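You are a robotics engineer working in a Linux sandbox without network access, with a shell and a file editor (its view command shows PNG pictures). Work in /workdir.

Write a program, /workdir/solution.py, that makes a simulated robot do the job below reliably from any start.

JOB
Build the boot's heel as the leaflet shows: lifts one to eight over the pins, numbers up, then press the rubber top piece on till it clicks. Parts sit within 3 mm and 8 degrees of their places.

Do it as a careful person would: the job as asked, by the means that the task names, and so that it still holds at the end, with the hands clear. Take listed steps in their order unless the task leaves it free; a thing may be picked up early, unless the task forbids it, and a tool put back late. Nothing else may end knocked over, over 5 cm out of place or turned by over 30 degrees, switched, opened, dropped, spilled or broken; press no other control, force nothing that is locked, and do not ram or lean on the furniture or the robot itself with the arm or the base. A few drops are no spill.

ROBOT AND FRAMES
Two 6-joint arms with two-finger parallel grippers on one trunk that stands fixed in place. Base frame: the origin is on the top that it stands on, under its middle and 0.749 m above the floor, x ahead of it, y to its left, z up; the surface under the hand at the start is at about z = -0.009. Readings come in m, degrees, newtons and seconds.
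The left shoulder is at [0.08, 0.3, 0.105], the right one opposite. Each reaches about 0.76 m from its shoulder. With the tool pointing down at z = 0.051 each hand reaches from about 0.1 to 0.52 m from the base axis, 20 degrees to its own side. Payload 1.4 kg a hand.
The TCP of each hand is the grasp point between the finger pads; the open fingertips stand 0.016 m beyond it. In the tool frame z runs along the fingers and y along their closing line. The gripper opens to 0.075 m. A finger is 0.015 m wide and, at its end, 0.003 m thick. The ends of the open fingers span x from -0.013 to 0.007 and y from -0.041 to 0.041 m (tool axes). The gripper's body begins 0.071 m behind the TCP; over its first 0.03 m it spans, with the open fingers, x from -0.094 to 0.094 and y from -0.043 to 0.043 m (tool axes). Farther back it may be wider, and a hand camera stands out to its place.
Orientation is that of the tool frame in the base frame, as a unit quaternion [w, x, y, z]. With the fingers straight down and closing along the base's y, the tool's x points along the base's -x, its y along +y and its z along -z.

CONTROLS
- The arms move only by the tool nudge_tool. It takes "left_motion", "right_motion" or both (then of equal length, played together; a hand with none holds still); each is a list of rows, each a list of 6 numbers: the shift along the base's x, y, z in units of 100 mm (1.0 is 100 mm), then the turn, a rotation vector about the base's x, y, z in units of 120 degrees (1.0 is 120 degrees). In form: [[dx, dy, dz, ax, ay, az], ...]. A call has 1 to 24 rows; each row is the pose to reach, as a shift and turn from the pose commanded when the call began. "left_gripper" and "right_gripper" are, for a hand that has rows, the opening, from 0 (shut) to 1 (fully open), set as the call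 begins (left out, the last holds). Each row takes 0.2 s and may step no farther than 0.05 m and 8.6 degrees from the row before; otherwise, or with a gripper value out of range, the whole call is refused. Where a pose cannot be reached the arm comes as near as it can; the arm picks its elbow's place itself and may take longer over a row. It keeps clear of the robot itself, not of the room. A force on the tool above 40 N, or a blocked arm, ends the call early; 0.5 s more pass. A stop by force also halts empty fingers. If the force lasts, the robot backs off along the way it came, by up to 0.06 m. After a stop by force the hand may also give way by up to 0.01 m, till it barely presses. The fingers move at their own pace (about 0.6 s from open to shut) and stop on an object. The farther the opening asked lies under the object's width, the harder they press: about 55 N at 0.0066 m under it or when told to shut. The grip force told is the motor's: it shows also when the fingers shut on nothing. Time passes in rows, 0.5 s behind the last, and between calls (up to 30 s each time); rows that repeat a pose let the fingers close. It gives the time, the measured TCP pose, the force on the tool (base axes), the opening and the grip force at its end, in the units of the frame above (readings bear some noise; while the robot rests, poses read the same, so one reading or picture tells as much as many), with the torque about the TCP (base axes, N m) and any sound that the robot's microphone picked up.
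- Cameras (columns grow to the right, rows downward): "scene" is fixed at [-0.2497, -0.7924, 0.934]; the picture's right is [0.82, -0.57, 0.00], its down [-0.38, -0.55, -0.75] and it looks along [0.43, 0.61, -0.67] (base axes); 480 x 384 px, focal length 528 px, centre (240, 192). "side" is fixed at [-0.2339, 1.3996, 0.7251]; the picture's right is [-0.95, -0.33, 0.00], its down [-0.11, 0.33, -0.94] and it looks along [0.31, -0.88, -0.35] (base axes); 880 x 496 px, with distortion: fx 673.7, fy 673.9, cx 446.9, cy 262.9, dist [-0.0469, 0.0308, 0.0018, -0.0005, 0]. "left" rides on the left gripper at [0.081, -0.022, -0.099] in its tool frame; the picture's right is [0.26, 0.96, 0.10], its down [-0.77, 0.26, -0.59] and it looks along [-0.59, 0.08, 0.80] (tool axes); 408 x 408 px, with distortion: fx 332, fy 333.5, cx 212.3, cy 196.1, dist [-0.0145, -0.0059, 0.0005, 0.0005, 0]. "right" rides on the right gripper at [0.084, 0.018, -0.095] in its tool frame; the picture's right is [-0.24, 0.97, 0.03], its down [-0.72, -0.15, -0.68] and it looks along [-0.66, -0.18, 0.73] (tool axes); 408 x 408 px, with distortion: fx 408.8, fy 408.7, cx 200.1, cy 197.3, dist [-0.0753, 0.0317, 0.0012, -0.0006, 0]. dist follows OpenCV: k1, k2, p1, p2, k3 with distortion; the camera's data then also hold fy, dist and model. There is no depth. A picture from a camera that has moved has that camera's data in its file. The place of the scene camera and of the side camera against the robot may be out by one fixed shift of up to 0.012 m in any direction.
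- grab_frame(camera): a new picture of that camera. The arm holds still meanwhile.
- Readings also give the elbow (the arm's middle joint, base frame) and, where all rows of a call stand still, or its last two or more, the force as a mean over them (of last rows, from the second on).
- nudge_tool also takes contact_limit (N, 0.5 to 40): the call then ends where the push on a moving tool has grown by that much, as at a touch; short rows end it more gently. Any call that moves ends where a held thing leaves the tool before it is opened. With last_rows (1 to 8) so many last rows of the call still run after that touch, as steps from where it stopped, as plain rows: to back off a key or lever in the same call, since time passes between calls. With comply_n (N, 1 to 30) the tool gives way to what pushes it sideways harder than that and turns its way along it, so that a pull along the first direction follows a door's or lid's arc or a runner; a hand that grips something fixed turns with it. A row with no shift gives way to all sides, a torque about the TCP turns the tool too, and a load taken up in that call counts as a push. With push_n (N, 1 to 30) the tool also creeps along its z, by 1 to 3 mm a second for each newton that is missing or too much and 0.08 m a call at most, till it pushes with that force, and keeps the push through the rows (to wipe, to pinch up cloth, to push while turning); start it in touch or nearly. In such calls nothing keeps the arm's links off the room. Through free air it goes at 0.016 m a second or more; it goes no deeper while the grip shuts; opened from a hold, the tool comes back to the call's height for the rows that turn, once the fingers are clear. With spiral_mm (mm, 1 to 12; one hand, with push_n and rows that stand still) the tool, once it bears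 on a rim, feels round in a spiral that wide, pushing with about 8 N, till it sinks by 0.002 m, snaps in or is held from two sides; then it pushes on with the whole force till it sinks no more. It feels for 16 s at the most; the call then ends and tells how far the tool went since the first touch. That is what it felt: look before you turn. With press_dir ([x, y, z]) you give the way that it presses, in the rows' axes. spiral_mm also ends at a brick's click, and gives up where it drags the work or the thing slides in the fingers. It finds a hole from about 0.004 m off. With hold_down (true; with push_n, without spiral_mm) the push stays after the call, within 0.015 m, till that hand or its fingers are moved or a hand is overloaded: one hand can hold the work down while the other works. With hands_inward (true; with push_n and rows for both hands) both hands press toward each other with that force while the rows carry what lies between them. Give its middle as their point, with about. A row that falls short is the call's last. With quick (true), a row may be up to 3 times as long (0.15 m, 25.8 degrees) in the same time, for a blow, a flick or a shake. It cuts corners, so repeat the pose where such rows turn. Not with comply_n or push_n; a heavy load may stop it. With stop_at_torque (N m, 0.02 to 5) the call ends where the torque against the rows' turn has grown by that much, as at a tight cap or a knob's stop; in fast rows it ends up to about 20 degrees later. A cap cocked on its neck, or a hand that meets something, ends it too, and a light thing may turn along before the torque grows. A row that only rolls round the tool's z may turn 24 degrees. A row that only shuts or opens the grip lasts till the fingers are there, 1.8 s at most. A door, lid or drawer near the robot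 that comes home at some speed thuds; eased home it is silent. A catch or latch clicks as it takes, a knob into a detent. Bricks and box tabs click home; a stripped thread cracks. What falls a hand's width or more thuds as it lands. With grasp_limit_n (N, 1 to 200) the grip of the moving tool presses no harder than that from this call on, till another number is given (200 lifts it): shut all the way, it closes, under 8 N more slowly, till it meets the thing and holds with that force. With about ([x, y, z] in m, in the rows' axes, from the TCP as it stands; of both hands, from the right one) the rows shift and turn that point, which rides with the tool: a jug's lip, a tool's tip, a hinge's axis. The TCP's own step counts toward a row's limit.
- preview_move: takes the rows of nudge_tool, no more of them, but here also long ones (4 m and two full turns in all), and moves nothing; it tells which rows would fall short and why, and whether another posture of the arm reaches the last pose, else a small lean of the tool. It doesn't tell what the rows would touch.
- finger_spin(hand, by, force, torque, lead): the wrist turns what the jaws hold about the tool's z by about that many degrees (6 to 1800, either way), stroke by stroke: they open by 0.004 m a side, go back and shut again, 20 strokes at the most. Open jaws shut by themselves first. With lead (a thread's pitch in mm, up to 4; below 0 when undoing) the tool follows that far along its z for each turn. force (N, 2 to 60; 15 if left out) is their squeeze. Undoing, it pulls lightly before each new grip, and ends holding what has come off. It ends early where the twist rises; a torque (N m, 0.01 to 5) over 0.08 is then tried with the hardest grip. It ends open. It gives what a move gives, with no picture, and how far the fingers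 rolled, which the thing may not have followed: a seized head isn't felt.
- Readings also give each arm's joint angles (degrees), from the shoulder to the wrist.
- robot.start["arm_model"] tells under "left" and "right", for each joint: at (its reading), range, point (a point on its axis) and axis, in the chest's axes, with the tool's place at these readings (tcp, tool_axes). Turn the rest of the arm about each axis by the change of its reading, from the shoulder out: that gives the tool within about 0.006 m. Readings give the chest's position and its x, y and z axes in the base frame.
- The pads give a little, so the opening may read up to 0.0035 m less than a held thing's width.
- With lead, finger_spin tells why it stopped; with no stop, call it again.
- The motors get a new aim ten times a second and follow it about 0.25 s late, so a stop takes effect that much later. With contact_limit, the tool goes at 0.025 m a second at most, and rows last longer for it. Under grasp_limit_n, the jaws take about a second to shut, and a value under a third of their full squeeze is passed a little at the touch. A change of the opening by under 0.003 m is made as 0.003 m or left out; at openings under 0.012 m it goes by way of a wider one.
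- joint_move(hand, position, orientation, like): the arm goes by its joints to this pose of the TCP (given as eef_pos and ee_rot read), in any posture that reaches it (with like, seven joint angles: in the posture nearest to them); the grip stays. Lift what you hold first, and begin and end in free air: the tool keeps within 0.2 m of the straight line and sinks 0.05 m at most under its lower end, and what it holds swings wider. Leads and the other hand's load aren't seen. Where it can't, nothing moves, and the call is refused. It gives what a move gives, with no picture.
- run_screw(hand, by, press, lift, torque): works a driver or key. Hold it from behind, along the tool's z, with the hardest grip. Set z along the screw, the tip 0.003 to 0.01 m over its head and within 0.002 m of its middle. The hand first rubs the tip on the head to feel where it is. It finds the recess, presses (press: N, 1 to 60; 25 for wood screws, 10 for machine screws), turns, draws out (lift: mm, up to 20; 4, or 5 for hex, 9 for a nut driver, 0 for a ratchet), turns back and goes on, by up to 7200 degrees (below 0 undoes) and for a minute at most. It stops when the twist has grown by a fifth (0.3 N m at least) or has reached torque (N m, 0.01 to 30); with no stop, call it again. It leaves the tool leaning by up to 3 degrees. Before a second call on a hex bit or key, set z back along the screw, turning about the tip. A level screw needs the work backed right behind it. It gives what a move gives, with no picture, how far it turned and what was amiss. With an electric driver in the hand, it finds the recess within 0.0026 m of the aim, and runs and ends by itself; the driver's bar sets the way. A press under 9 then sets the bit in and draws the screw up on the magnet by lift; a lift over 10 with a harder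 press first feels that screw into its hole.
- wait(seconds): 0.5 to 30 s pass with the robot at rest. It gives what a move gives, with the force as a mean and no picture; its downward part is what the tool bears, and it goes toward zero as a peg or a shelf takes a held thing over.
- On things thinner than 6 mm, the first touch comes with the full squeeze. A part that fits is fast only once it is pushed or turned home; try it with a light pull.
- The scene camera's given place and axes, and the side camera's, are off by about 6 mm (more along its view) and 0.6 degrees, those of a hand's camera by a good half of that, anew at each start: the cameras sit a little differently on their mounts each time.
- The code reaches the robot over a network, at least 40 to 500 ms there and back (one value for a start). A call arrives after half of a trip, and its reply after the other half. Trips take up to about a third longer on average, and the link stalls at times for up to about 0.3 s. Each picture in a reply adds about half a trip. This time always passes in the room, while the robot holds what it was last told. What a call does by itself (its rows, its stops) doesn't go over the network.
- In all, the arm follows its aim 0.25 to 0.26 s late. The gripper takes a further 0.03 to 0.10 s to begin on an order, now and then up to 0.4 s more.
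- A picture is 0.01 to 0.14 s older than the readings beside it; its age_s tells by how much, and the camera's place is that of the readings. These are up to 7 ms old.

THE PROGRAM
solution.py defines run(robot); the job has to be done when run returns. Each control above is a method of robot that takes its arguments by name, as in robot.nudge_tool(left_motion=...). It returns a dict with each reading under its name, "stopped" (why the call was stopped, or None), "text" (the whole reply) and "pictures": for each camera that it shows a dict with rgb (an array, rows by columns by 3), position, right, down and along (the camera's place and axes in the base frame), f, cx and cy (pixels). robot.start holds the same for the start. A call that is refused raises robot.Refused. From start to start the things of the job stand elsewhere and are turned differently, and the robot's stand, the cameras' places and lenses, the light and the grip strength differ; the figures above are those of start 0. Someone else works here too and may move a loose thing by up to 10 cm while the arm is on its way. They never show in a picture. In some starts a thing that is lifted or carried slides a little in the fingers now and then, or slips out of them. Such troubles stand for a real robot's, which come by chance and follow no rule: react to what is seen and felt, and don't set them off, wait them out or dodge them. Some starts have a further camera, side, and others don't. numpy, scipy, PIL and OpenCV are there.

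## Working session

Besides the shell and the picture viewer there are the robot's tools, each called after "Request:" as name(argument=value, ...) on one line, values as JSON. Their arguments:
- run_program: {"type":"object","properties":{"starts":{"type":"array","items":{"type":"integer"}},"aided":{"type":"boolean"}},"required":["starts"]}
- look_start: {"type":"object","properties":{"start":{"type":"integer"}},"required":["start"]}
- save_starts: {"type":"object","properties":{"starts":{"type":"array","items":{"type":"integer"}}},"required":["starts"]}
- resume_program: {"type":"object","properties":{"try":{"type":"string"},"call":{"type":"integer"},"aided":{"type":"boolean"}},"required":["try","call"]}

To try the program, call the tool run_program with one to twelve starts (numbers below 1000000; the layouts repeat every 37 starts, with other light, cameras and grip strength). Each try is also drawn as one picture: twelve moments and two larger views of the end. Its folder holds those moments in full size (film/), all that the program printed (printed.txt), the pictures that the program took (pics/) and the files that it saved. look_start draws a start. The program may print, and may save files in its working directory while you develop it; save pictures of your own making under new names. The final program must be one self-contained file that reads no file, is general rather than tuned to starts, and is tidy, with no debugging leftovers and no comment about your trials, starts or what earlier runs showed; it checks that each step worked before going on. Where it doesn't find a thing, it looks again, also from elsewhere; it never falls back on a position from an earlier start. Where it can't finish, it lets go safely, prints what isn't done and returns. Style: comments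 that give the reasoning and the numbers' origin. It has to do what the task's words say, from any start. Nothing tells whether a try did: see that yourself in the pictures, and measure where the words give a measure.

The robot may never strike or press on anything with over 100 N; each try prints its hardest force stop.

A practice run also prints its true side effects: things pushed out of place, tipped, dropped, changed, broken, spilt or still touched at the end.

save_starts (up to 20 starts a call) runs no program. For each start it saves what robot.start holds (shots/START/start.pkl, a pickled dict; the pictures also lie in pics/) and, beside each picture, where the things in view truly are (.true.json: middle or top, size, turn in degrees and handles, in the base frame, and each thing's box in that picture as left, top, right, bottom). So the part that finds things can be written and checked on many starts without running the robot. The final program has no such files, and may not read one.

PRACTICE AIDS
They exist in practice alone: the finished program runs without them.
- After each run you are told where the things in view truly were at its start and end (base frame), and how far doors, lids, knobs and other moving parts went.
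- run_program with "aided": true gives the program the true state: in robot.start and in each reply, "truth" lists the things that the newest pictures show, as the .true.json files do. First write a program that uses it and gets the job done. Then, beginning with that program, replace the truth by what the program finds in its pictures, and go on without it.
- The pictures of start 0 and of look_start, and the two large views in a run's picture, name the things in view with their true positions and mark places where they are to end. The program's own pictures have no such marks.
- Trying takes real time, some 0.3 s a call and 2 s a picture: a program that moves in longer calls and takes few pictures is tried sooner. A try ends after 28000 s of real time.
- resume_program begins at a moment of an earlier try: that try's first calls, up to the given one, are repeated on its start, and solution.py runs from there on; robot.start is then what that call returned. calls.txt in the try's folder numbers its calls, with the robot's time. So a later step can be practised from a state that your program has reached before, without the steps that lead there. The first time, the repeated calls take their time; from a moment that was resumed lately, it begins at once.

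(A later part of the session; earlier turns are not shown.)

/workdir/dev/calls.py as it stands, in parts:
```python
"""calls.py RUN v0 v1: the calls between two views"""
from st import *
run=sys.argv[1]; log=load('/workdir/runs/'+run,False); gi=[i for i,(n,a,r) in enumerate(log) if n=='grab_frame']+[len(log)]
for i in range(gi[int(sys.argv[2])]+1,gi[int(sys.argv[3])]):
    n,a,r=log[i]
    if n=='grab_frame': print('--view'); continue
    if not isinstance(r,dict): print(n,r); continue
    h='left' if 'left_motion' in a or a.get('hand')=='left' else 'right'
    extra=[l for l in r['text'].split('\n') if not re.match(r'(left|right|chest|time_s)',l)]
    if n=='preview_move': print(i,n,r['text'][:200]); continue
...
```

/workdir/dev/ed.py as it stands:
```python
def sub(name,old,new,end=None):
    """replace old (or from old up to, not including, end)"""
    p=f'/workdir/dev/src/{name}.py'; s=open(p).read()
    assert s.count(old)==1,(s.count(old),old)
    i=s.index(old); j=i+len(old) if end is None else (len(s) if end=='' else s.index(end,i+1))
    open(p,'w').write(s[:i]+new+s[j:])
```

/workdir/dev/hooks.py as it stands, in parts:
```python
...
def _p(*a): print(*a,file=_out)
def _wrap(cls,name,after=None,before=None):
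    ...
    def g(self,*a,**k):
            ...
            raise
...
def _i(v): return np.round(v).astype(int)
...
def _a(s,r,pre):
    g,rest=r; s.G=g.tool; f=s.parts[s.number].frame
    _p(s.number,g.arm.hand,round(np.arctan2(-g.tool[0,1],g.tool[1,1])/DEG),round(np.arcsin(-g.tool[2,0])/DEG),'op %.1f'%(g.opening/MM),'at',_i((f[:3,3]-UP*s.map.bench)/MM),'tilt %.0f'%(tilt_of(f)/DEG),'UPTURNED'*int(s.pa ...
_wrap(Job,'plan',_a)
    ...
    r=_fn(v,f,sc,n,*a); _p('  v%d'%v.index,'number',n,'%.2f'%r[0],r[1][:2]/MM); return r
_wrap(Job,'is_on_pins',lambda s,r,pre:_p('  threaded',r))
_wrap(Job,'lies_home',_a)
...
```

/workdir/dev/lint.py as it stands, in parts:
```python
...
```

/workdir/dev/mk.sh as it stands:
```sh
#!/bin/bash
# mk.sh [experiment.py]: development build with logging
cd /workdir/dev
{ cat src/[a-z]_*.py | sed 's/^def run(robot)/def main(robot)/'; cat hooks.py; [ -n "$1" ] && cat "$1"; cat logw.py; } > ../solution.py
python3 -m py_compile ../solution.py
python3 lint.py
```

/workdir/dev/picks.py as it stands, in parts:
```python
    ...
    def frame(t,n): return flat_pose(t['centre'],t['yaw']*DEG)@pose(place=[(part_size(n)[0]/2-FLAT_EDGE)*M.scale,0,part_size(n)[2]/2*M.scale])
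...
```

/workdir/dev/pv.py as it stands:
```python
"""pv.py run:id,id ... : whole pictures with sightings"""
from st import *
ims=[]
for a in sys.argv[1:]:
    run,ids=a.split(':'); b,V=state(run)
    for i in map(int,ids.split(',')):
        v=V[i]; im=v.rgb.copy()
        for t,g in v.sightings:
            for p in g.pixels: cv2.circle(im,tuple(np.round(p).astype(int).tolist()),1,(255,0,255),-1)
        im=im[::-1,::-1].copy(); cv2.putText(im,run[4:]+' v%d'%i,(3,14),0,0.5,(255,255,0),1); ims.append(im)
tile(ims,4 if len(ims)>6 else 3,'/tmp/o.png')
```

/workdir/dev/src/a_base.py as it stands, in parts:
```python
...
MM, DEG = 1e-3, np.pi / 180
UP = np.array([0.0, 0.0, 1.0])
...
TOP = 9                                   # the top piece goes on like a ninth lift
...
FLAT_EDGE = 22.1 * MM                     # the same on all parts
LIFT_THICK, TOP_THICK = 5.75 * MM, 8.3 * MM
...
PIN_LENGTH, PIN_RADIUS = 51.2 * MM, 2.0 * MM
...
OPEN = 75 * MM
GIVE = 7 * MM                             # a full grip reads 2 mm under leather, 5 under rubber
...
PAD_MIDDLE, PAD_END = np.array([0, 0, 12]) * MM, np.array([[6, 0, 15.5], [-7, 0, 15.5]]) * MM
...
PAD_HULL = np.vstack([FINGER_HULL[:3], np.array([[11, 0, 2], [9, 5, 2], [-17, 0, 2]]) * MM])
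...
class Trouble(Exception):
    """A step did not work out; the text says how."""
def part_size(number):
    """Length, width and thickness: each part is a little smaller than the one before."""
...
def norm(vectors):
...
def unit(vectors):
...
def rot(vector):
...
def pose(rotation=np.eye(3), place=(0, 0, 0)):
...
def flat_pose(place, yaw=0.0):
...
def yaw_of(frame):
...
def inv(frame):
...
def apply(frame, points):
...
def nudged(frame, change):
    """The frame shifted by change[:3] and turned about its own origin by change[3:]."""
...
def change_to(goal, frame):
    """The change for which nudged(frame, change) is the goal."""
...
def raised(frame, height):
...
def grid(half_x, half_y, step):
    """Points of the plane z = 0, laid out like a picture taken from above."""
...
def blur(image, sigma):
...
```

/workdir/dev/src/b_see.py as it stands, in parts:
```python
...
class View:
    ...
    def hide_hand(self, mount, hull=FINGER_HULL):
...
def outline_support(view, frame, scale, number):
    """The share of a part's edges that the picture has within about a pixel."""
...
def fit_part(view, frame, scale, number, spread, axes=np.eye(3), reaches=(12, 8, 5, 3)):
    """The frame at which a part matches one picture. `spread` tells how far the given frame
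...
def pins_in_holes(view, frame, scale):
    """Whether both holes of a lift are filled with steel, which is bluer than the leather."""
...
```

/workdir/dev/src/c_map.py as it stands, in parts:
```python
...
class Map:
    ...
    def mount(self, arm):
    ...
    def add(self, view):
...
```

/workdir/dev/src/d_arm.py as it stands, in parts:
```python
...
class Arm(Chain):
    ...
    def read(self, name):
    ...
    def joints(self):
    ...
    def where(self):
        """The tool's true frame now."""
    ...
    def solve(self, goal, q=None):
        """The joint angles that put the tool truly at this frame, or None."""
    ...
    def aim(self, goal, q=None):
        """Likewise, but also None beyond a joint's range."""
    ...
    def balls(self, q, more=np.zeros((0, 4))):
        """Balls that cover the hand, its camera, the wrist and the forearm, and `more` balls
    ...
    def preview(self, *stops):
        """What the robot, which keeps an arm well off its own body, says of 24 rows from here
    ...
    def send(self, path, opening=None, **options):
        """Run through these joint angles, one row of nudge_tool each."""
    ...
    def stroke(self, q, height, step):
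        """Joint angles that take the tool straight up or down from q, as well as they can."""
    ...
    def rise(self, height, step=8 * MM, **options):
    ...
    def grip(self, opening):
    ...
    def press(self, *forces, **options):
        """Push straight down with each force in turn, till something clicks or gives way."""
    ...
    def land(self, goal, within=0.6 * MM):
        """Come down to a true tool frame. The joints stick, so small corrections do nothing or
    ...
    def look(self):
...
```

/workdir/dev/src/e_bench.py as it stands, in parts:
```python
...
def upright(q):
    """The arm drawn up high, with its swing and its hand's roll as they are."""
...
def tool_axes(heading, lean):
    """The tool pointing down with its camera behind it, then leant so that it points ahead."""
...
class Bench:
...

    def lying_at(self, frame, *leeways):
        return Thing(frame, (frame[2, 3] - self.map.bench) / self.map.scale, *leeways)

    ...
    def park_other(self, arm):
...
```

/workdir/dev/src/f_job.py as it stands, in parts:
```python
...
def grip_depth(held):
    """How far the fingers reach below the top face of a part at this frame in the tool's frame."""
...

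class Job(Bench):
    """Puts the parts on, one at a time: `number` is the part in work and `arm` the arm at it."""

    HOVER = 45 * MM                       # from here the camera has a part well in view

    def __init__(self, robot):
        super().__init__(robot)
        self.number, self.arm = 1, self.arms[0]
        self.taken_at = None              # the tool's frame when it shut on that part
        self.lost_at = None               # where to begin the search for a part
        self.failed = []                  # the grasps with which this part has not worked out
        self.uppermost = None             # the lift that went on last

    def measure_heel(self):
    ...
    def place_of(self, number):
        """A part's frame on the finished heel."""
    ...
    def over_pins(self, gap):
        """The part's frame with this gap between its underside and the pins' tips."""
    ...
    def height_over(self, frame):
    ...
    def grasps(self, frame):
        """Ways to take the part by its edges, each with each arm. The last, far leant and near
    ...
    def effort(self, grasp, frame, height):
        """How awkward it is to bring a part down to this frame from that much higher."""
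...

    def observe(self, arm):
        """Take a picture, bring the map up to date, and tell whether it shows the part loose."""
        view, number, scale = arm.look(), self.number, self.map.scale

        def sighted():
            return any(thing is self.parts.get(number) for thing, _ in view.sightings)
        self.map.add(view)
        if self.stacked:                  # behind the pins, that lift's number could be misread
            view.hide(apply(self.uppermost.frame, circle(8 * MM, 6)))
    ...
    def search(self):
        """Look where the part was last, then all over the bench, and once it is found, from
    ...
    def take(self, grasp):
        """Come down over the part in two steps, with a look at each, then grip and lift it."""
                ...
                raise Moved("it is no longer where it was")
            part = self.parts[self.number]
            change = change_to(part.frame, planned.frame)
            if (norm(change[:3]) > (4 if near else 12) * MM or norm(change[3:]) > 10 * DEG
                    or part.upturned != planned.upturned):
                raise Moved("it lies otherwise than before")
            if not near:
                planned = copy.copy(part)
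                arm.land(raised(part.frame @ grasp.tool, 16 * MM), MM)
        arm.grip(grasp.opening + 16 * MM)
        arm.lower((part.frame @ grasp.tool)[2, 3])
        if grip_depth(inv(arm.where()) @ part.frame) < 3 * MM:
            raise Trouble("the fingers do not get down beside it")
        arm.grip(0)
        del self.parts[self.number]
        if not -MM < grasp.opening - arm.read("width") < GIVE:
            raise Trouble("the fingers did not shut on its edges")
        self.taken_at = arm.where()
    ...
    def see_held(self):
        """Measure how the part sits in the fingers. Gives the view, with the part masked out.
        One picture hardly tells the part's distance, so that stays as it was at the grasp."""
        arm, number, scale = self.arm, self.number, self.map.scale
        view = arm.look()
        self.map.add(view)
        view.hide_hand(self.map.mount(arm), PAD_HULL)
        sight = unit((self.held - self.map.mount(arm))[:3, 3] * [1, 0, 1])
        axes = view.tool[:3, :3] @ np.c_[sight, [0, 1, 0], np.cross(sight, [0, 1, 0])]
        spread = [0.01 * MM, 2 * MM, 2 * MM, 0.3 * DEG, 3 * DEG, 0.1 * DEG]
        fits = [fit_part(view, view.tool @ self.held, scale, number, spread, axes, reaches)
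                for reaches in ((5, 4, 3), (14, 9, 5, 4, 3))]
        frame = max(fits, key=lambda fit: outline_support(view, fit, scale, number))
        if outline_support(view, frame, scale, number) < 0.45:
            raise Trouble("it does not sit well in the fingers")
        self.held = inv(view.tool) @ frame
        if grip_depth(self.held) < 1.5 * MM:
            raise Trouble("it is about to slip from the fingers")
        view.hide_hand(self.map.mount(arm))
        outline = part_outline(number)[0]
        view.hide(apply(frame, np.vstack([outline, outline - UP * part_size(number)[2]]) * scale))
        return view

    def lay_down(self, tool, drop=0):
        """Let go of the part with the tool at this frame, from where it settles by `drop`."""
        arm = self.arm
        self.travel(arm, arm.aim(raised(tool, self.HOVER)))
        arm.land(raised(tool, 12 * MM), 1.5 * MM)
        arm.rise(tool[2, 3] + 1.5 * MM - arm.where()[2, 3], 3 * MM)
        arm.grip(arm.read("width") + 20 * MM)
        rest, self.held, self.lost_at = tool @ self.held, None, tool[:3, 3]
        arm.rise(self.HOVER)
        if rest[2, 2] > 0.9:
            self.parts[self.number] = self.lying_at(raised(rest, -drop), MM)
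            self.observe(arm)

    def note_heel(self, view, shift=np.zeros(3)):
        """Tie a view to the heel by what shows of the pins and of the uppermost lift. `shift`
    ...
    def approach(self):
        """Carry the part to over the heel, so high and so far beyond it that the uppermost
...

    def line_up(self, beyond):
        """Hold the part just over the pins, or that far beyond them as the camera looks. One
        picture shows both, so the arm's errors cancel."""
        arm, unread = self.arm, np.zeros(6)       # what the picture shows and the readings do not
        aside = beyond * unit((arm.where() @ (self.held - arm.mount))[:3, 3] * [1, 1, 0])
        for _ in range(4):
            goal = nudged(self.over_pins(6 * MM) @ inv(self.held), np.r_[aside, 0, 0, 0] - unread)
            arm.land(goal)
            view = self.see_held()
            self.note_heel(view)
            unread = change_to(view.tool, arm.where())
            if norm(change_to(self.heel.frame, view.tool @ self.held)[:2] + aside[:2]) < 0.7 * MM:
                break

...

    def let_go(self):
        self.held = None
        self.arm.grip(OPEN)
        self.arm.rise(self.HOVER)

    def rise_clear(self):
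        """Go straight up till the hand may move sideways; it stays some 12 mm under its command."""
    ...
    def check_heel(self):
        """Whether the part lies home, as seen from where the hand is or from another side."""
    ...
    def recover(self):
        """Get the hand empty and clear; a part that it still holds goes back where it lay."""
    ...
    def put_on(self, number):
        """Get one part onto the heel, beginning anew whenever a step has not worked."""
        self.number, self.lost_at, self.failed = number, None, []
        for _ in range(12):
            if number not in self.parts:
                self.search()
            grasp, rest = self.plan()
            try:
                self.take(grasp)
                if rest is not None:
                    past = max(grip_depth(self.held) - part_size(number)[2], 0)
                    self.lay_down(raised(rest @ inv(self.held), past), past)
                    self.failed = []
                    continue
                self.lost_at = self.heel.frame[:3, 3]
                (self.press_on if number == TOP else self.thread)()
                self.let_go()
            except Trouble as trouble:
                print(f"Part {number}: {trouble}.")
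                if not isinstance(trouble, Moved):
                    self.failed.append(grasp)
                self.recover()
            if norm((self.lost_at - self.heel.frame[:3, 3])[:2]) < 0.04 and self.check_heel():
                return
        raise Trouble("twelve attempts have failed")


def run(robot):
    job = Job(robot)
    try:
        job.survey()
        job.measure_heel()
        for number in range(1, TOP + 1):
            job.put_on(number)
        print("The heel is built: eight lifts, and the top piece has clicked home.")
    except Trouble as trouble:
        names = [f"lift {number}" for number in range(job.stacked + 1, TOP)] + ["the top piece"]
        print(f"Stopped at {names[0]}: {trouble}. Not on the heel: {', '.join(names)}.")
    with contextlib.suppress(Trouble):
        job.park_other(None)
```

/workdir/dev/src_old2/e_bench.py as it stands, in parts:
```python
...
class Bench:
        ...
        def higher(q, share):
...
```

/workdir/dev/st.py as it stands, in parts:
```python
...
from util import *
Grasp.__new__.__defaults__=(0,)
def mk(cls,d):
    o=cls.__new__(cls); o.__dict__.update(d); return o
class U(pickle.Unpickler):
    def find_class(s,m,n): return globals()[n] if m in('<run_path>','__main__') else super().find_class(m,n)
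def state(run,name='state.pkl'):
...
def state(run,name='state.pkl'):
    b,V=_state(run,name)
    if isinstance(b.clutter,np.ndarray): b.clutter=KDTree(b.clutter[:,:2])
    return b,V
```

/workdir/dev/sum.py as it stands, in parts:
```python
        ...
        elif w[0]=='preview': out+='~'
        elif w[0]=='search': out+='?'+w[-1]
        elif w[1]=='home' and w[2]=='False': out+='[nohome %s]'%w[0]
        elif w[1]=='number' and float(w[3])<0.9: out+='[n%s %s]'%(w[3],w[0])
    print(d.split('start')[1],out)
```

```bash
cd /workdir/dev && export OMP_NUM_THREADS=1 && rm -rf src_old3 && cp -r src src_old3 && python - <<'E'
from ed import sub
# ---- arm
sub('d_arm','''        (-44, 0, -125, 48), (-50, 30, -95, 34), (-8, 50, -50, 22), (-78, 55, -62, 14),
        (-48, 46, -32, 10))]) * MM''','''        (-44, 0, -125, 48), (-50, 30, -95, 34), (-8, 50, -50, 22), (-78, 55, -62, 14),
        (-48, 46, -32, 10), (-80, 8, -70, 17), (-80, 30, -70, 17))]) * MM''')
sub('d_arm','''            self.clicked |= "snap" in heard or "click" in heard
''','''            if "pop" in heard:            # the top piece has come out of its catch again
                self.clicked, heard = False, heard.rpartition("pop")[2]
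            self.clicked |= "snap" in heard or "click" in heard
''')
sub('d_arm','    def lower(self, height):','''    def sink(self, depth):
        """Go straight down. The joints that this does not need would creep on toward their
        commands and take the hand a millimetre aside, so they are told to stay where they are."""
        still = np.where([1, 0, 0, 0, 1, 1], self.joints(), self.q)
        self.send([still] + self.stroke(still, -depth, 2 * MM))

    def lower(self, height):
        """Go straight down to this height. Tells whether the hand came to rest on something."""
        self.sink(self.where()[2, 3] - height)
        for _ in range(3):
            if self.where()[2, 3] > height + 0.8 * MM:
                self.rise(-2 * MM, MM)
        return self.where()[2, 3] > height + 1.2 * MM

''','    def grip(self')
# ---- bench
sub('e_bench','''        view, and on the boot's sole, where it may have fallen."""''','''        view, and on the boot's sole and pins, where it may have fallen."""''')
sub('e_bench','''            yield self.heel.frame @ pose(place=[0.09, 0, 0.018]), 0.13
''','''            yield self.heel.frame @ pose(place=[0.09, 0, 0.018]), 0.13
            yield raised(self.heel.frame, PIN_LENGTH + LIFT_THICK), 0.06
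''')
sub('e_bench','''        yield heel, (-40, -32, -140), (50, 32, 0)                 # the boot's leg
''','''        yield heel, (-28, -32, -140), (50, 32, 0)                 # the boot's leg, round behind
        yield heel, (-40, -19, -140), (0, 19, 0)
''')
# ---- job
sub('f_job','Grasp = collections','''# `tool` is the tool's frame in the part's frame.
Grasp = collections.namedtuple("Grasp", "arm tool opening cost")
# A frame at which a part is taken or set down, what each grasp costs there, and the grasps that
# the robot has been asked about.
Station = collections.namedtuple("Station", "frame costs asked")


''','class Moved')
sub('f_job','''        self.failed = []                  # the grasps with which this part has not worked out
''','''        self.failed = []                  # (grasp, frame) wherever this part has not worked out
''')
sub('f_job','    def grasps(self, frame):','''    def grasps(self, frame):
        """Ways to take the part by its edges, each with each arm: across its middle, lengthwise,
        or across it near the flat edge, which serves only to move it or to turn it over."""
        length, width, thick = part_size(self.number) * self.map.scale
        ribs = [home.frame[:3, 0] for home in self.homes
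                if norm(home.frame[:3, 3] - frame[:3, 3]) < 12 * MM]
        middle = FLAT_EDGE * self.map.scale - length / 2
        holds = (0, 0), (2, 0), (1, middle), (3, middle), (0, 12 * MM), (2, 12 * MM)
        for (quarter, along), lean in itertools.product(holds, np.arange(-24, 43, 6) * DEG):
            axes, lengthwise = tool_axes(quarter * 90 * DEG, lean), quarter % 2
            # A part caught by the fingers' very ends pops out. So they reach past its underside:
            # beside or between the ribs, as far as the stack will allow, or down to the mat.
            past = 8 * MM if frame[2, 3] < self.map.bench + 0.06 else 0
            if ribs:
                past = min(4.5 * MM, (PIN_LENGTH - self.number * LIFT_THICK) / 2)
            place = [along, 0, 0] - axes @ PAD_MIDDLE
            place[2] = -past * bool(ribs) - thick - (PAD_END @ axes[2]).min()
            for arm in self.arms:
                yield Grasp(arm, pose(axes, place), length if lengthwise else width,
                            2 * lengthwise + 3 * (along > 10 * MM) + 12 * lean ** 2)

''','    def effort(self')
E
grep -n "skew" src_old3/f_job.py; python picks.py 024_start19 024_start17 024_start18 021_start14 | cut -c1-150 | head -70
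```

```text
73:            skew = min((abs(rib @ frame[:3, :3] @ axes[:, 1]) for rib in ribs), default=0.5)
74:            past = 4.5 * MM if skew < 0.3 else 2 * MM if skew > 0.95 else 0.5 * MM
19 v36 1 r 180 24 kin [-1.   1.  -0.1 -0.4] first [-0.7  0.4  0.4 -0.4] last [-0.6  0.2  0.6 -0.5] depth 11.5 11.6
19 v43 2 l 0 24 kin [ 1.  -1.1 -1.  -0.2] first [ 1.7 -0.3 -1.2 -0.2] last [ 1.6 -0.5 -1.3 -0.3] depth 10.9 11.9
19 v54 3 l 0 24 kin [-2.1 -1.8  0.5 -0.6] first [-1.4 -0.8  0.6 -0.7] last [-1.4 -1.   0.6 -0.8] depth 5.5 5.1
19 v61 4 r -180 24 kin [-0.4 -0.9 -0.5  1.1] first [0.2 0.2 0.  1.2] last [ 0.2 -0.4 -0.   1.2] depth 10.1 10.6
19 v108 5 l 90 37 kin [-1.2 -0.8 -0.8 -0.9] first [-1.8 -0.7 -0.2 -0.7] last [-1.8 -0.6 -0.3 -0.7] depth 4.9 5.7
19 v116 6 r -180 24 kin [-0.5  0.6 -0.9  1.5] first [-0.   0.8 -0.2  1.5] last [ 0.2  0.2 -0.   1.6] depth 9.5 10.4
19 v124 7 r -180 24 kin [-0.4  0.2 -0.3 -0.5] first [-0.   0.7  0.  -0.3] last [-0.   0.7  0.  -0.3] depth 10.3 10.7
19 v131 8 l 0 24 kin [-0.5 -1.5 -0.6 -0.5] first [-0.4 -0.6 -0.8 -0.5] last [-0.4 -0.5 -0.8 -0.6] depth 9.6 10.3
19 v155 8 l 90 38 kin [0.  1.6 0.1 0.4] first [-0.7  0.6  0.4  0.5] last [-0.8  0.5  0.2  0.5] depth 6.2 6.1
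19 v166 9 l -90 -24 kin [ 0.1  0.4  0.3 -0.6] first [ 0.9  1.4  0.6 -0.6] last [-0.2  0.2  0.5 -0.5] depth 8.4 8.5
19 v199 9 l 0 24 kin [-0.2  0.1 -0.6 -0.3] first [ 0.1  0.6 -0.1 -0.3] last [-0.1 -0.3 -0.2 -0.3] depth 7.8 8.4
19 v217 9 l 0 24 kin [-1.2 -0.4 -0.3 -0.5] first [-1.2 -1.3  0.1 -0.4] last [-1.2 -0.4  0.  -0.5] depth 7.8 8.1
17 v36 1 l 0 18 kin [ 0.2  0.8 -0.4 -0.8] first [-0.1  0.  -0.1 -0.7] last [-0.2 -0.  -0.1 -0.8] depth 10.2 10.7
17 v43 2 l 0 18 kin [ 1.   1.1 -0.8 -0. ] first [ 1.   0.1 -1.3 -0. ] last [ 1.  -0.  -1.4 -0. ] depth 11.6 12.4
17 v56 3 r 180 25 kin [-0.6  0.6 -0.2 -0.8] first [ 0.2  0.4 -0.5 -0.8] last [ 0.3  0.4 -0.4 -0.8] depth 5.0 5.3
18 v36 1 r 90 18 kin [ 0.3  0.4 -0.2  1.4] first [ 1.7  0.4 -1.3  1. ] last [ 1.6  0.4 -1.3  0.9] depth 10.0 10.2
18 v43 2 l 0 18 kin [ 0.8  0.2 -0.8  0.4] first [ 0.6 -0.5 -1.1  0.5] last [ 0.6 -0.4 -1.1  0.6] depth 12.2 13.0
18 v54 3 l 0 18 kin [-0.3 -1.7  0.7  1.1] first [-0.8 -0.4  0.5  1.1] last [-0.8 -0.3  0.5  1.1] depth 5.8 5.1
18 v66 4 l 0 18 kin [-0.  -0.3  0.   0.5] first [ 0.  -0.2 -0.8  0.4] last [ 0.  -0.1 -0.8  0.5] depth 5.7 5.7
18 v74 5 l 0 18 kin [0.5 1.4 0.3 0.6] first [ 0.3 -0.2 -0.6  0.6] last [ 0.4 -0.1 -0.5  0.7] depth 12.7 12.5
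18 v82 6 r 90 19 kin [ 1.5  1.3 -0.9 -0.1] first [ 1.1 -0.3 -1.3  0. ] last [ 1.1 -0.3 -1.2  0.3] depth 6.3 7.1
18 v90 7 l 0 18 kin [ 0.3 -0.1  0.   1.2] first [ 0.1  0.1 -0.3  1.2] last [ 0.2  0.2 -0.2  1.2] depth 10.7 10.7
18 v101 8 l 0 18 kin [-0.3  1.1  0.8  0.2] first [-0.4  0.2  0.4  0.2] last [-0.3  0.3  0.5  0.2] depth 5.5 4.8
18 v108 9 l 0 18 kin [-0.3  0.8  0.2  0.3] first [-0.   0.1  0.4  0.3] last [-0.2  0.   0.2  0.3] depth 8.1 8.0
14 v34 1 r 90 19 kin [ 1.4 -3.6 -0.2  0.4] first [-0.4  0.6  0.4  0.5] last [-0.3  0.4  0.4  0.4] depth 8.6 9.0
14 v55 2 l 0 18 kin [-0.3 -0.6 -0.8  1.1] first [ 0.9 -0.2 -1.2  0.5] last [ 0.9 -0.1 -1.2  0.5] depth 5.4 6.2
14 v70 3 l 0 30 kin [-2.  -0.5 -0.7  1. ] first [-0.6  0.  -0.6  0.3] last [-0.7 -0.  -0.7  0.3] depth 5.1 5.8
14 v77 4 l 0 21 kin [-0.1  4.8  0.3  2. ] first [-0.1  0.5 -0.1  2.2] last [-0.2  0.4 -0.1  2.1] depth 3.6 3.3
14 v85 5 r 90 18 kin [-0.1 -2.7  0.3 -1.2] first [-0.3  0.3 -0.4 -1.3] last [-0.4  0.2 -0.4 -1.2] depth 5.8 5.5
14 v92 6 r 90 18 kin [-0.9  3.3  0.2  0.1] first [ 0.2  0.8 -0.1 -0. ] last [ 0.2  0.6 -0.  -0.1] depth 6.0 5.9
14 v99 7 r 90 18 kin [ 0.3 -0.3 -0.4  1.1] first [ 0.3  0.3 -0.7  1. ] last [ 0.4  0.3 -0.7  0.9] depth 8.5 8.9
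14 v106 8 r 90 18 kin [ 1.5 -2.2  1.2 -0.9] first [ 0.8  0.   0.3 -0.9] last [ 0.7  0.3  0.2 -0.7] depth 7.7 6.5
```

```bash
cd /workdir/dev && export OMP_NUM_THREADS=1 && cat mv.py; python mv.py 024_start18 021_start1 024_start17 024_start7 024_start14| cut -c1-200
```

```text
"""when things other than the part in work moved (aided runs)"""
from st import *
for run in sys.argv[1:]:
    log=load('/workdir/runs/'+run,False); k=-1; last=[]
    for i,(n,a,r) in enumerate(log):
        if n=='grab_frame': k+=1
        if not isinstance(r,dict) or 'truth' not in r or n not in('start','grab_frame'): continue
        t=r['truth']; t=t['things'] if isinstance(t,dict) else t
        for x in t:
            if x['name'] in('heel lift','rubber top piece'): continue
            c=np.array(x['centre']); m=[l for l in last if l[0]==x['name'] and norm(l[1]-c)<0.13]
            if not m: last.append([x['name'],c,x['yaw'],k]); continue
            m=m[0]
            if norm(m[1]-c)>0.0018: print(run,x['name'],'v%d->v%d'%(m[3],k),'call',i,(c-m[1])/MM,x['yaw']-m[2],c); m[1]=c; m[2]=x['yaw']
            m[3]=k
024_start18 ribbed board v35->v36 call 100 [-4.  3.  0.] -2.0 [ 0.36 -0.32  0.  ]
024_start18 ribbed board v81->v82 call 431 [ 8. -2.  0.] -8.0 [ 0.37 -0.33  0.  ]
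024_start18 ribbed board v96->v97 call 527 [-2.  1.  0.] 0.0 [ 0.37 -0.32  0.  ]
021_start1 ribbed board v50->v51 call 209 [11. -4.  0.] -11.0 [ 0.23 -0.35  0.01]
021_start1 ribbed board v91->v92 call 483 [ 2. -3.  0.] -1.0 [ 0.23 -0.35  0.01]
024_start17 ribbed board v51->v52 call 169 [-4.  3.  0.] 2.0 [ 0.41 -0.19  0.01]
024_start17 ribbed board v63->v64 call 280 [1. 2. 0.] 0.0 [ 0.41 -0.18  0.01]
024_start7 ribbed board v35->v36 call 141 [-2. -5.  0.] 1.0 [ 0.24 -0.12  0.  ]
024_start14 ribbed board v33->v34 call 95 [-3.  1.  0.] -1.0 [ 0.38 -0.34  0.01]
024_start14 ribbed board v42->v43 call 151 [-3.  0.  0.] 0.0 [0.14 0.08 0.01]
024_start14 ribbed board v54->v55 call 231 [ 2. -5.  0.] -1.0 [0.14 0.08 0.01]
024_start14 ribbed board v76->v77 call 350 [ 3. -1.  0.] 0.0 [ 0.38 -0.34  0.01]
024_start14 ribbed board v85->v86 call 380 [ 3. -1.  0.] -1.0 [ 0.39 -0.34  0.01]
024_start14 ribbed board v101->v102 call 478 [ 2. -1.  0.] 0.0 [0.14 0.08 0.01]
```

```bash
cd /workdir/dev && export OMP_NUM_THREADS=1 && python calls.py 024_start18 81 82 | cut -c1-120; python calls.py 021_start1 50 51 | cut -c1-120; grep -h "v82 held" ../runs/024_start18/trace.txt; grep -h "v51 held" ../runs/021_start1/trace.txt; rm -f /tmp/o.png; python pv.py 024_start18:81,82,35 021_start1:50,51 024_start7:35
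```

```text
425 r 5 [ 399. -377.   42.] w 66 [0. 0. 1.] [-14  13 109  43  80 -35]
426 r 7 [ 399. -377.   27.] w 66 [0. 0. 2.] [-14  14 111  39  80 -35]
427 r 3 [ 399. -377.   26.] w 66 [-0.  0.  4.] [-14  14 111  39  80 -35]
428 r 3 [ 399. -377.   26.] w 66 [ 0. -0.  6.] [-14  14 111  39  80 -35]
429 r 5 [ 402. -377.   27.] w 48 [0. 0. 5.] [-14  14 112  39  80 -35]
430 r 6 [ 397. -376.   54.] w 48 [ 2.  1. -2.] [-14  12 106  47  80 -35]
204 r 5 [ 176. -385.   40.] w 67 [-0.  1.  1.] [-45 -22 141  66  68 -92]
205 r 6 [ 176. -385.   27.] w 67 [2. 2. 2.] [-45 -22 144  63  68 -93]
206 r 3 [ 175. -384.   24.] w 67 [0. 1. 2.] [-45 -21 144  62  68 -93]
207 r 5 [ 175. -384.   24.] w 50 [-1.  3.  2.] [-45 -21 144  62  68 -93]
208 r 6 [ 176. -384.   64.] w 50 [ 1.  2. -3.] [-45 -23 136  73  68 -93]
  v82 held [ 3.7 -0.2  0.8] [0 0 0] sup 0.83 w 48.1 d 5.9  F [ 2  1 -2]
  v51 held [-1.5 -0.  -2. ] [1 0 0] sup 0.85 w 50.4 d 12.7  F [ 1  2 -3]Traceback (most recent call last):
  File "/workdir/dev/pv.py", line 5, in <module>
    run,ids=a.split(':'); b,V=state(run)
                              ~~~~~^^^^^
  File "/workdir/dev/st.py", line 29, in state
    b,V=_state(run,name)
        ~~~~~~^^^^^^^^^^
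  File "/workdir/dev/st.py", line 11, in state
    b,V=U(open(f'{run}/{name}','rb')).load()
        ~~~~~~~~~~~~~~~~~~~~~~~~~~~~~~~~~~^^
TypeError: Grasp.__new__() takes from 4 to 5 positional arguments but 6 were given
```

View /tmp/o.png

```text
The path /tmp/o.png does not exist. Please provide a valid path.
```

```bash
cd /workdir/dev && export OMP_NUM_THREADS=1 && python - <<'E'
from ed import sub
sub('d_arm','''        """Go straight down to this height. Tells whether the hand came to rest on something."""''','''        """Go straight down to this height. Tells whether the hand came to rest sooner."""''')
sub('e_bench','    def lying_at(self','''    def ribs_under(self, frame):
        """The direction of the ribs that a part lies on, or None if it lies on something else."""
        for home in self.homes:
            if norm((home.frame - frame)[:3, 3] / [25 * MM, 25 * MM, 6 * MM]) < 1:
                return home.frame[:3, 0]

    def lying_at(self''')
sub('f_job','    def grasps(self, frame):','''    def grasps(self, frame):
        """Ways to take the part by its edges, each with each arm: across its middle, lengthwise,
        or across it near the flat edge, which serves only to move it or to turn it over."""
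        length, width, thick = part_size(self.number) * self.map.scale
        ribs, middle = self.ribs_under(frame), FLAT_EDGE * self.map.scale - length / 2
        holds = (0, 0), (2, 0), (1, middle), (3, middle), (0, 13 * MM), (2, 13 * MM)
        for (quarter, along), lean in itertools.product(holds, range(-24, 43, 6)):
            axes, lengthwise = tool_axes(quarter * 90 * DEG, lean * DEG), quarter % 2
            # A part caught by the fingers' very ends pops out, but fingers that touch the ribs
            # drag the light board. So they reach past its underside only beside the ribs.
            beside = ribs is not None and abs(ribs @ frame[:3, :3] @ axes[:, 1]) < 0.3
            place = [along, 0, 0] - axes @ PAD_MIDDLE
            place[2] = (-2.5 if beside else 0.5) * MM - thick - (PAD_END @ axes[2]).min()
            use = "build" if along <= 0 else "turn" if (quarter, lean) == (2, 42) else "move"
            for arm in self.arms:
                yield Grasp(arm, pose(axes, place), length if lengthwise else width, use,
                            2 * lengthwise + 3 * (use != "build") + (lean / 16) ** 2)

    def effort(self, grasp, frame, height):
        """How awkward it is to bring a part down to this frame from that much higher. Grasps
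        like those that have failed there count as worse."""
        arm, cost, q = grasp.arm, 0, None
        for tool in (raised(frame @ grasp.tool, height), frame @ grasp.tool):
            q = arm.aim(tool, q)
            if q is None:
                return np.inf
            slack, room = arm.slack(q) - 1.5 * DEG, self.room(arm.balls(q)).min()
            if slack <= 0 or room < -4 * MM:
                return np.inf
            cost += 3 * DEG / slack + 15 * np.exp(-room / (5 * MM))
            cost += 3 * norm(tool[:3, 3] - arm.points[0])
        for other, where in self.failed:
            if norm(change_to(where, frame) / np.repeat([20 * MM, 15 * DEG], 3)) < 1:
                unlike = norm(grasp.tool - other.tool).sum()
                cost += 4 * abs(grasp.tool[:, 1] @ other.tool[:, 1])
                cost += 12 * (other.arm is arm) / (1 + 3 * unlike)
        return cost

    def is_allowed(self, grasp, frame):
        """Whether the robot lets the hand get there, which is in doubt only near its own body."""
        arm = grasp.arm
        if frame[0, 3] > 0.25:
            return True
        self.park_other(arm)
        arm.grip(grasp.opening + self.CLEARANCE)
        q = arm.solve(frame @ grasp.tool)
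        high, low = arm.stroke(q, 0.1, 0.05)[-1], arm.stroke(q, -7 * MM, 0.05)[-1]
        return "24 (" not in arm.preview(upright(arm.q), upright(q), high, low)   # the last row

    def spots(self, arms):
        """Bare spots near the part, away from the camera's pole, and about 0.33 m from these
        shoulders, where a hand turns most freely."""
        others = np.array([thing.frame[:3, 3] for thing in self.parts.values()])
        spots = self.bare_spots[norm(self.bare_spots[:, None] - others).min(1) > 0.09]
        detour = 0.3 * norm(spots - self.parts[self.number].frame[:3, 3])
        detour += np.maximum(0.22 - norm(spots), 0)
        detour += sum(abs(norm(spots - arm.points[0]) - 0.33) for arm in arms)
        return spots[np.argsort(detour)]

    def plan(self):
        """The grasp to take the part with, and the frame to lay it down at, or None to go on to
        the heel. It is laid down to tip it over, or where no grasp suits both ends of its way."""
        part, place = self.parts[self.number], self.place_of(self.number)
        grasps, yaws = list(self.grasps(part.frame)), np.arange(0, 360, 30) * DEG
        own = np.array([grasp.cost for grasp in grasps])

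        def station(frame, wanted, height=self.HOVER):
            return Station(frame, np.array([self.effort(grasp, frame, height) if want else np.inf
                                            for grasp, want in zip(grasps, wanted)]), set())

        def carry(start, end, bound=np.inf):
            """The least cost from one station to another, and the grasp for it. One that the
            robot objects to is left as a last resort, since the soft arm hangs below its aim."""
            while True:
                index = np.argmin(own + start.costs + end.costs)
                cost = (own + start.costs + end.costs)[index]
                doubtful = [stop for stop in (start, end) if index not in stop.asked]
                if cost >= bound or not doubtful:
                    return cost, grasps[index]
                doubtful[0].asked.add(index)
                if not self.is_allowed(grasps[index], doubtful[0].frame):
                    doubtful[0].costs[index] += 40
        here = station(part.frame, own < np.inf)
        final = [grasp.use == ("turn" if part.upturned else "build") for grasp in grasps]
        if part.upturned:                 # held 18 degrees past upright, with the hand off the mat
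            tipped = pose(rot([0, -108 * DEG, 0]), 48 * MM * UP)
            ends = [station(flat_pose(spot, yaw) @ tipped, final)
                    for arm in self.arms for spot in self.spots([arm])[:12:3] for yaw in yaws]
            end = min(ends, key=lambda end: (end.costs + np.minimum(here.costs, 20)).min())
        else:
            end = station(place, final, self.over_pins(20 * MM)[2, 3] - place[2, 3])
        best = *carry(here, end), end.frame if part.upturned else None
        spots = self.spots([grasps[stop.costs.argmin()].arm for stop in (here, end)])[:30:3]
        rests = [(0, spot + UP * part_size(self.number)[2] * self.map.scale) for spot in spots]
        if part.frame[2, 3] < self.map.bench + 0.06:      # it can also be turned where it lies
            rests.insert(1, (3 * (self.ribs_under(part.frame) is not None), part.frame[:3, 3]))
        for count, (risk, spot) in enumerate(rests):
            if best[0] < (14 if count == 0 else 18 + 2 * count):
                break
            for yaw in yaws + yaw_of(part.frame):
                rest = station(flat_pose(spot, yaw), np.minimum(here.costs, end.costs) < best[0])
                for checked in (False, True):
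                    (first, grasp), (second, _) = (carry(*leg, best[0] if checked else 0)
                                                   for leg in ((here, rest), (rest, end)))
                    if first + risk + second >= best[0]:
                        break
                else:
                    best = first + risk + second, grasp, rest.frame
        if best[0] == np.inf:
            raise Trouble("no arm can bring it to the heel")
        return best[1:]

''','    def observe(self')
sub('f_job','"arm tool opening cost"','"arm tool opening use cost"')
sub('f_job','''    def __init__(self, robot):''','''    CLEARANCE = 14 * MM                   # the fingers come down up to 4 mm off the middle

    def __init__(self, robot):''')
s=open('src/f_job.py').read().replace("well in view\n\n    CLEAR","well in view\n    CLEAR"); open('src/f_job.py','w').write(s)
sub('f_job','''                arm.land(raised(part.frame @ grasp.tool, 16 * MM), MM)
''','''                arm.grip(grasp.opening + self.CLEARANCE)
                arm.land(raised(part.frame @ grasp.tool, 16 * MM), MM)
        # Away from the boards the map's heights are less sure, so the fingers feel for the mat.
        feel = self.ribs_under(part.frame) is None and part.frame[2, 3] < self.map.bench + 0.017
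        touched = arm.lower((part.frame @ grasp.tool)[2, 3] - 5 * MM * feel) and feel
        if grip_depth(inv(arm.where()) @ part.frame) < (0 if feel else 3 * MM):
            raise Trouble("the fingers do not get down beside it")
        arm.grip(0)
        del self.parts[self.number]
        if not -MM < grasp.opening - arm.read("width") < GIVE:
            raise Trouble("the fingers did not shut on its edges")
        self.taken_at = arm.where()
        self.held = inv(self.taken_at) @ part.frame
        if touched:
            past = grip_depth(self.held) - part_size(self.number)[2] * self.map.scale
            self.held = self.held @ pose(place=-past * UP)
        arm.rise(self.HOVER + 10 * MM * feel)
        self.rise_clear()
        self.see_held(self.held[:3, 2] if touched else None)

    def see_held(self, sure=None):
        """Measure how the part sits in the fingers. Gives the view, with the part masked out.
        One picture hardly tells the part's distance, so unless the part has slid, it keeps its
        place along the line of sight, or along another `sure` direction."""
        arm, number, scale = self.arm, self.number, self.map.scale
        view = arm.look()
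        self.map.add(view)
        view.hide_hand(self.map.mount(arm), PAD_HULL)
        sure = unit(((self.held - arm.mount)[:3, 3] if sure is None else sure) * [1, 0, 1])
        axes = view.tool[:3, :3] @ np.c_[sure, [0, 1, 0], np.cross(sure, [0, 1, 0])]

        def fit(shift, pitch, give):
            guess = nudged(view.tool @ self.held, np.r_[axes[:, 2] * shift, axes[:, 1] * pitch])
            spread = [give, 2 * MM, 2 * MM, 0.3 * DEG, 3 * DEG, 0.1 * DEG]
            for reaches in (5, 4, 3), (14, 9, 5, 4, 3):
                frame = fit_part(view, guess, scale, number, spread, axes, reaches)
                yield outline_support(view, frame, scale, number) - 0.08 * (give > MM), frame
        fits = list(fit(0, 0, 0.01 * MM))
        if max(support for support, _ in fits) < 0.8:
            for shift, pitch in itertools.product((-6, -2, 2, 6), (-10, 0, 10)):
                fits += fit(shift * MM, pitch * DEG, 1.5 * MM)
        support, frame = max(fits, key=lambda fit: fit[0])
        if support < 0.45:
''','''            raise Trouble("it does not sit well''')
sub('f_job','self.lying_at(raised(rest, -drop), MM)','self.lying_at(raised(rest, -drop), 2 * MM)')
sub('f_job','    def line_up(self, beyond):','''    def line_up(self, aside):
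        """Hold the part just over the pins, or that far aside; gives how far aside it got. One
        picture shows both, so the arm's errors cancel."""
        arm, unread = self.arm, np.zeros(6)       # what the picture shows and the readings do not
        for _ in range(4):
            goal = nudged(self.over_pins(6 * MM) @ inv(self.held), np.r_[aside, 0, 0, 0] - unread)
            arm.land(goal)
            view = self.see_held()
            self.note_heel(view)
            unread = change_to(view.tool, arm.where())
            reached = (view.tool @ self.held - self.heel.frame)[:3, 3] * [1, 1, 0]
            if norm(reached - aside) < 0.65 * MM:
                break
        return reached

    def set_on_pins(self):
        """Set the part down lightly, again and again, till its holes take the pins. Feeling round
        under a push is no use: that bends the soft wrist and turns the part in the fingers."""
        arm, aside, tried, heights = self.arm, np.zeros(3), [], []
        self.approach()
        for _ in range(10):
            tried.append(self.line_up(aside))
            arm.sink(min(19 * MM, self.height_over(self.place_of(self.number)) + MM))
            if self.is_on_pins(max(np.median(heights or 0), 0)):
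                return
            heights.append(self.height_over(self.over_pins(0)))
            sight = (arm.where() @ (self.held - arm.mount))[:3, 3]
            aside = next_try(np.array(tried), np.array(heights), sight)
            arm.rise(-self.height_over(self.over_pins(25 * MM)), 4 * MM)
        raise Trouble("its holes do not find the pins")

    def is_on_pins(self, tips):
        """Whether the part has sunk below the pins' tips, which were felt at this height. The
        top piece sinks by about 2.5 mm before its sockets bind; a lift slides on freely."""
        view, depth = self.see_held(), tips - self.height_over(self.over_pins(0))
        frame = view.tool @ self.held
        if norm((frame - self.heel.frame)[:2, 3]) > 10 * MM:
            raise Trouble("it has slid off the pins")
        if self.number == TOP:
            return depth > 1.7 * MM
        return depth > 6 * MM or (depth > 3 * MM and pins_in_holes(view, frame, self.map.scale))

    def thread(self):
        """Bring a lift down the pins, till it or the fingers are just over the stack."""
        self.set_on_pins()
        past = max(grip_depth(self.held) - LIFT_THICK, 0)
        self.arm.rise(min(past + MM - self.height_over(self.place_of(self.number)), 0), 4 * MM)
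        self.let_go()

    def press_on(self):
        """Set the top piece on the pins and press it. Where the fingers' ends bear on the lift
        below, or the bending wrist prises it up, the shut fingertips then press on its middle."""
        self.set_on_pins()
        arm, place = self.arm, self.place_of(TOP)
        axes = (place @ inv(self.held))[:3, :3]
        arm.press(8, 16, 24)
        if not arm.clicked and norm((arm.where() @ self.held - place)[:3, 3]) > 6 * MM:
            raise Trouble("it has slid off the pins")
        self.let_go()
        if not arm.clicked:
            corner = min(PAD_END @ axes.T, key=UP.dot)
            arm.grip(0)
            arm.land(pose(axes, place[:3, 3] + 12 * MM * UP - corner), MM)
            arm.sink(18 * MM)
            arm.press(10, 20, 30, 30)
            arm.rise(self.HOVER, opening=0)
            arm.grip(OPEN)

''','    def let_go(self')
sub('f_job','''        for _ in range(12):
            if number not in''','''        for _ in range(15):
            if number not in self.parts:
                self.search()
            grasp, rest = self.plan()
            where = self.parts[number].frame
            try:
                self.take(grasp)
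                where = self.place_of(number) if rest is None else rest
                if rest is None:
                    self.lost_at = where[:3, 3]
                    (self.press_on if number == TOP else self.thread)()
                else:
                    past = max(grip_depth(self.held) - part_size(number)[2], 0)
                    self.lay_down(raised(rest @ inv(self.held), past), past)
            except Trouble as trouble:
                print(f"Part {number}: {trouble}.")
                if not isinstance(trouble, Moved):
                    self.failed.append((grasp, where))
                self.recover()
            if norm((self.lost_at - self.heel.frame[:3, 3])[:2]) < 0.04 and self.check_heel():
                return
        raise Trouble("fifteen attempts have failed")


''','def run(robot)')
sub('f_job','class Job(Bench):','''def next_try(tried, heights, sight):
    """Where the holes are likeliest to take the pins, which they do from 1.2 mm off, after the
    part has come to rest at these offsets and heights. The camera errs more along its line of
    sight than across it, and a part that rests too high is farther off than it seemed."""
    spots, level = grid(8 * MM, 8 * MM, 0.25 * MM), np.median(heights)
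    ahead = unit(sight * [1, 1, 0])
    apart = spots - sight * [1, 1, 0] / sight[2] * level * abs(level) / (abs(level) + 1.5 * MM)
    chance = (1 + (apart @ ahead / (2.2 * MM)) ** 2
              + (apart @ np.cross(UP, ahead) / (1.6 * MM)) ** 2) ** -2.5
    for spot, height in zip(tried, heights):              # a try that sank a little was close
        hint = np.interp(level - height, [MM, 1.8 * MM], [-0.85, 4])
        chance *= 1 + hint * np.exp(-(norm(spots - spot) / (1.2 * MM)) ** 4)
    return spots.reshape(-1, 3)[blur(chance, 3).argmax()]


class Job(Bench):''')
s=open('hooks.py').read()
s=s.replace("lambda s,r,pre:_p('  threaded',r)","lambda s,r,pre,*a:_p('  threaded',r,'%.1f'%(s.height_over(s.over_pins(0))/MM))")
s=s.replace("'op %.1f'%(g.opening/MM)","g.use")
s+="""
_wrap(Job,'is_allowed',lambda s,r,pre,g,f:r or _p('  refused',g.arm.hand,_i(f[:3,3]/MM)))
"""
open('hooks.py','w').write(s)
s=open('st.py').read()
s=s.replace("Grasp.__new__.__defaults__=(0,)\n","class _G(tuple):\n    def __new__(c,*a): return tuple.__new__(c,a)\n").replace("def find_class(s,m,n): return globals()[n]","def find_class(s,m,n): return _G if n=='Grasp' else globals()[n]")
s=s.replace("    if isinstance(b.clutter","    b.failed=[]\n    if isinstance(b.clutter")
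open('st.py','w').write(s)
s=open('sum.py').read()
s=s.replace("        elif w[0]=='search'","        elif w[0]=='refused': out+='^'\n        elif w[0]=='search'").replace("float(w[3])<0.9","float(w[3])<0.87")
open('sum.py','w').write(s)
E
cat > plans.py <<'E'
from st import *
Job.is_allowed=lambda *a:True
for run in sys.argv[1:]:
    b,V=state(run,'state0.pkl'); o=''
    for n in range(1,10):
        b.number=n; b.stacked=n-1; t=time.time()
        try: g,r=b.plan()
        except Trouble as e: o+=' %d %s'%(n,e); continue
        o+=' %d%s%d/%d'%(n,g.arm.hand[0].upper(),round(np.arctan2(-g.tool[0,1],g.tool[1,1])/DEG),round(np.arcsin(-g.tool[2,0])/DEG))+('' if r is None else '%s%s(%ds)'%(g.use[0],(r[:2,3]/MM).astype(int),time.time()-t))
        del b.parts[n]
    print(run,o)
E
python plans.py 024_start{7,14,17} & python plans.py 024_start{18,19,32}; wait
```

```text
024_start18  1R90/18 2L0/18 3L180/18b[246  96](6s) 4R180/0b[ 320 -480](3s) 5L0/18 6R90/18 7L0/18 8R0/18b[ 320 -480](3s) 9L0/18
024_start19  1R180/24 2L0/24 3L180/6b[200   0](3s) 4R180/24 5L180/18b[200   0](3s) 6R180/24 7R180/24 8L0/24 9L180/-24b[200   0](1s)
024_start32  1R180/24 2L0/24 3L0/24 4R180/24 5L0/24 6R180/24 7R180/24 8L0/24 9R180/-12b[160   0](4s)
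024_start7  1L90/18 2L180/0b[400 240](13s) 3R90/6b[ 262 -168](7s) 4L90/18 5L90/18 6 no arm can bring it to the heel 7L90/18 8L90/18 9L0/12b[400  40](5s)
024_start14  1R90/18 2L90/18b[320 120](2s) 3L-90/-12b[204  90](4s) 4R0/30b[ 320 -480](1s) 5R90/18 6R90/18 7R90/18 8R90/18 9R0/-12b[400  40](6s)
024_start17  1L0/18 2L0/18 3R0/-24m[400  40](6s) 4R0/0b[ 423 -246](5s) 5L0/18 6R180/24 7L0/-24m[320 400](8s) 8L0/18 9R90/30m[160  80](4s)
```

```bash
cd /workdir/dev && export OMP_NUM_THREADS=1 && sed -i 's/range(-24, 43, 6)/range(-36, 55, 6)/' src/f_job.py && cat > t4.py <<'E'
from st import *
for a in sys.argv[1:]:
    run,n=a.split(':'); b,V=state(run,'state0.pkl'); b.number=n=int(n); f=b.parts[n].frame; o=[]
    for k in range(1,n): del b.parts[k]
    print(a,(apply(inv(b.heel.frame),f[:3,3])/MM).round(),round(yaw_of(inv(b.heel.frame)@f)/DEG))
    for g in b.grasps(f):
        qs=[g.arm.aim(raised(f@g.tool,h)) for h in (0.045,0)]
        if any(q is None for q in qs): continue
        R=np.array([b.room(g.arm.balls(q)) for q in qs])
        o.append((round(R.min()/MM),g.arm.hand[0],round(np.arctan2(-g.tool[0,1],g.tool[1,1])/DEG),round(np.arcsin(-g.tool[2,0])/DEG),g.use[0],int(R.min(0).argmin()),(R.min(1)/MM).round().tolist()))
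    for x in sorted(o)[::-1][:7]: print('  ',x)
E
python t4.py 024_start7:6 024_start17:7
```

```text
024_start7:6 [ 228.   35. -106.] -178
   (8, 'r', 0, 48, 'b', 14, [17.0, 8.0])
   (4, 'r', 0, 42, 'b', 5, [9.0, 4.0])
   (3, 'r', 0, 48, 'm', 5, [4.0, 3.0])
   (-4, 'r', -90, -36, 'b', 14, [3.0, -4.0])
   (-5, 'r', -90, -30, 'b', 14, [-2.0, -5.0])
   (-7, 'r', -90, -24, 'b', 14, [-6.0, -7.0])
   (-8, 'r', 0, 54, 'm', 14, [11.0, -8.0])
024_start17:7 [ 147.  108. -104.] 157
   (10, 'l', 0, -36, 'm', 9, [10.0, 10.0])
   (8, 'l', 0, -30, 'm', 9, [8.0, 8.0])
   (6, 'l', 0, -24, 'm', 9, [6.0, 6.0])
   (5, 'l', 0, -36, 'b', 9, [5.0, 5.0])
   (3, 'l', 0, -18, 'm', 9, [3.0, 3.0])
   (3, 'l', 0, -30, 'b', 9, [3.0, 3.0])
   (0, 'l', 0, -24, 'b', 9, [0.0, 0.0])
```

```bash
cd /workdir/dev && ./mk.sh
```

```text
UNUSED tilt_of
```

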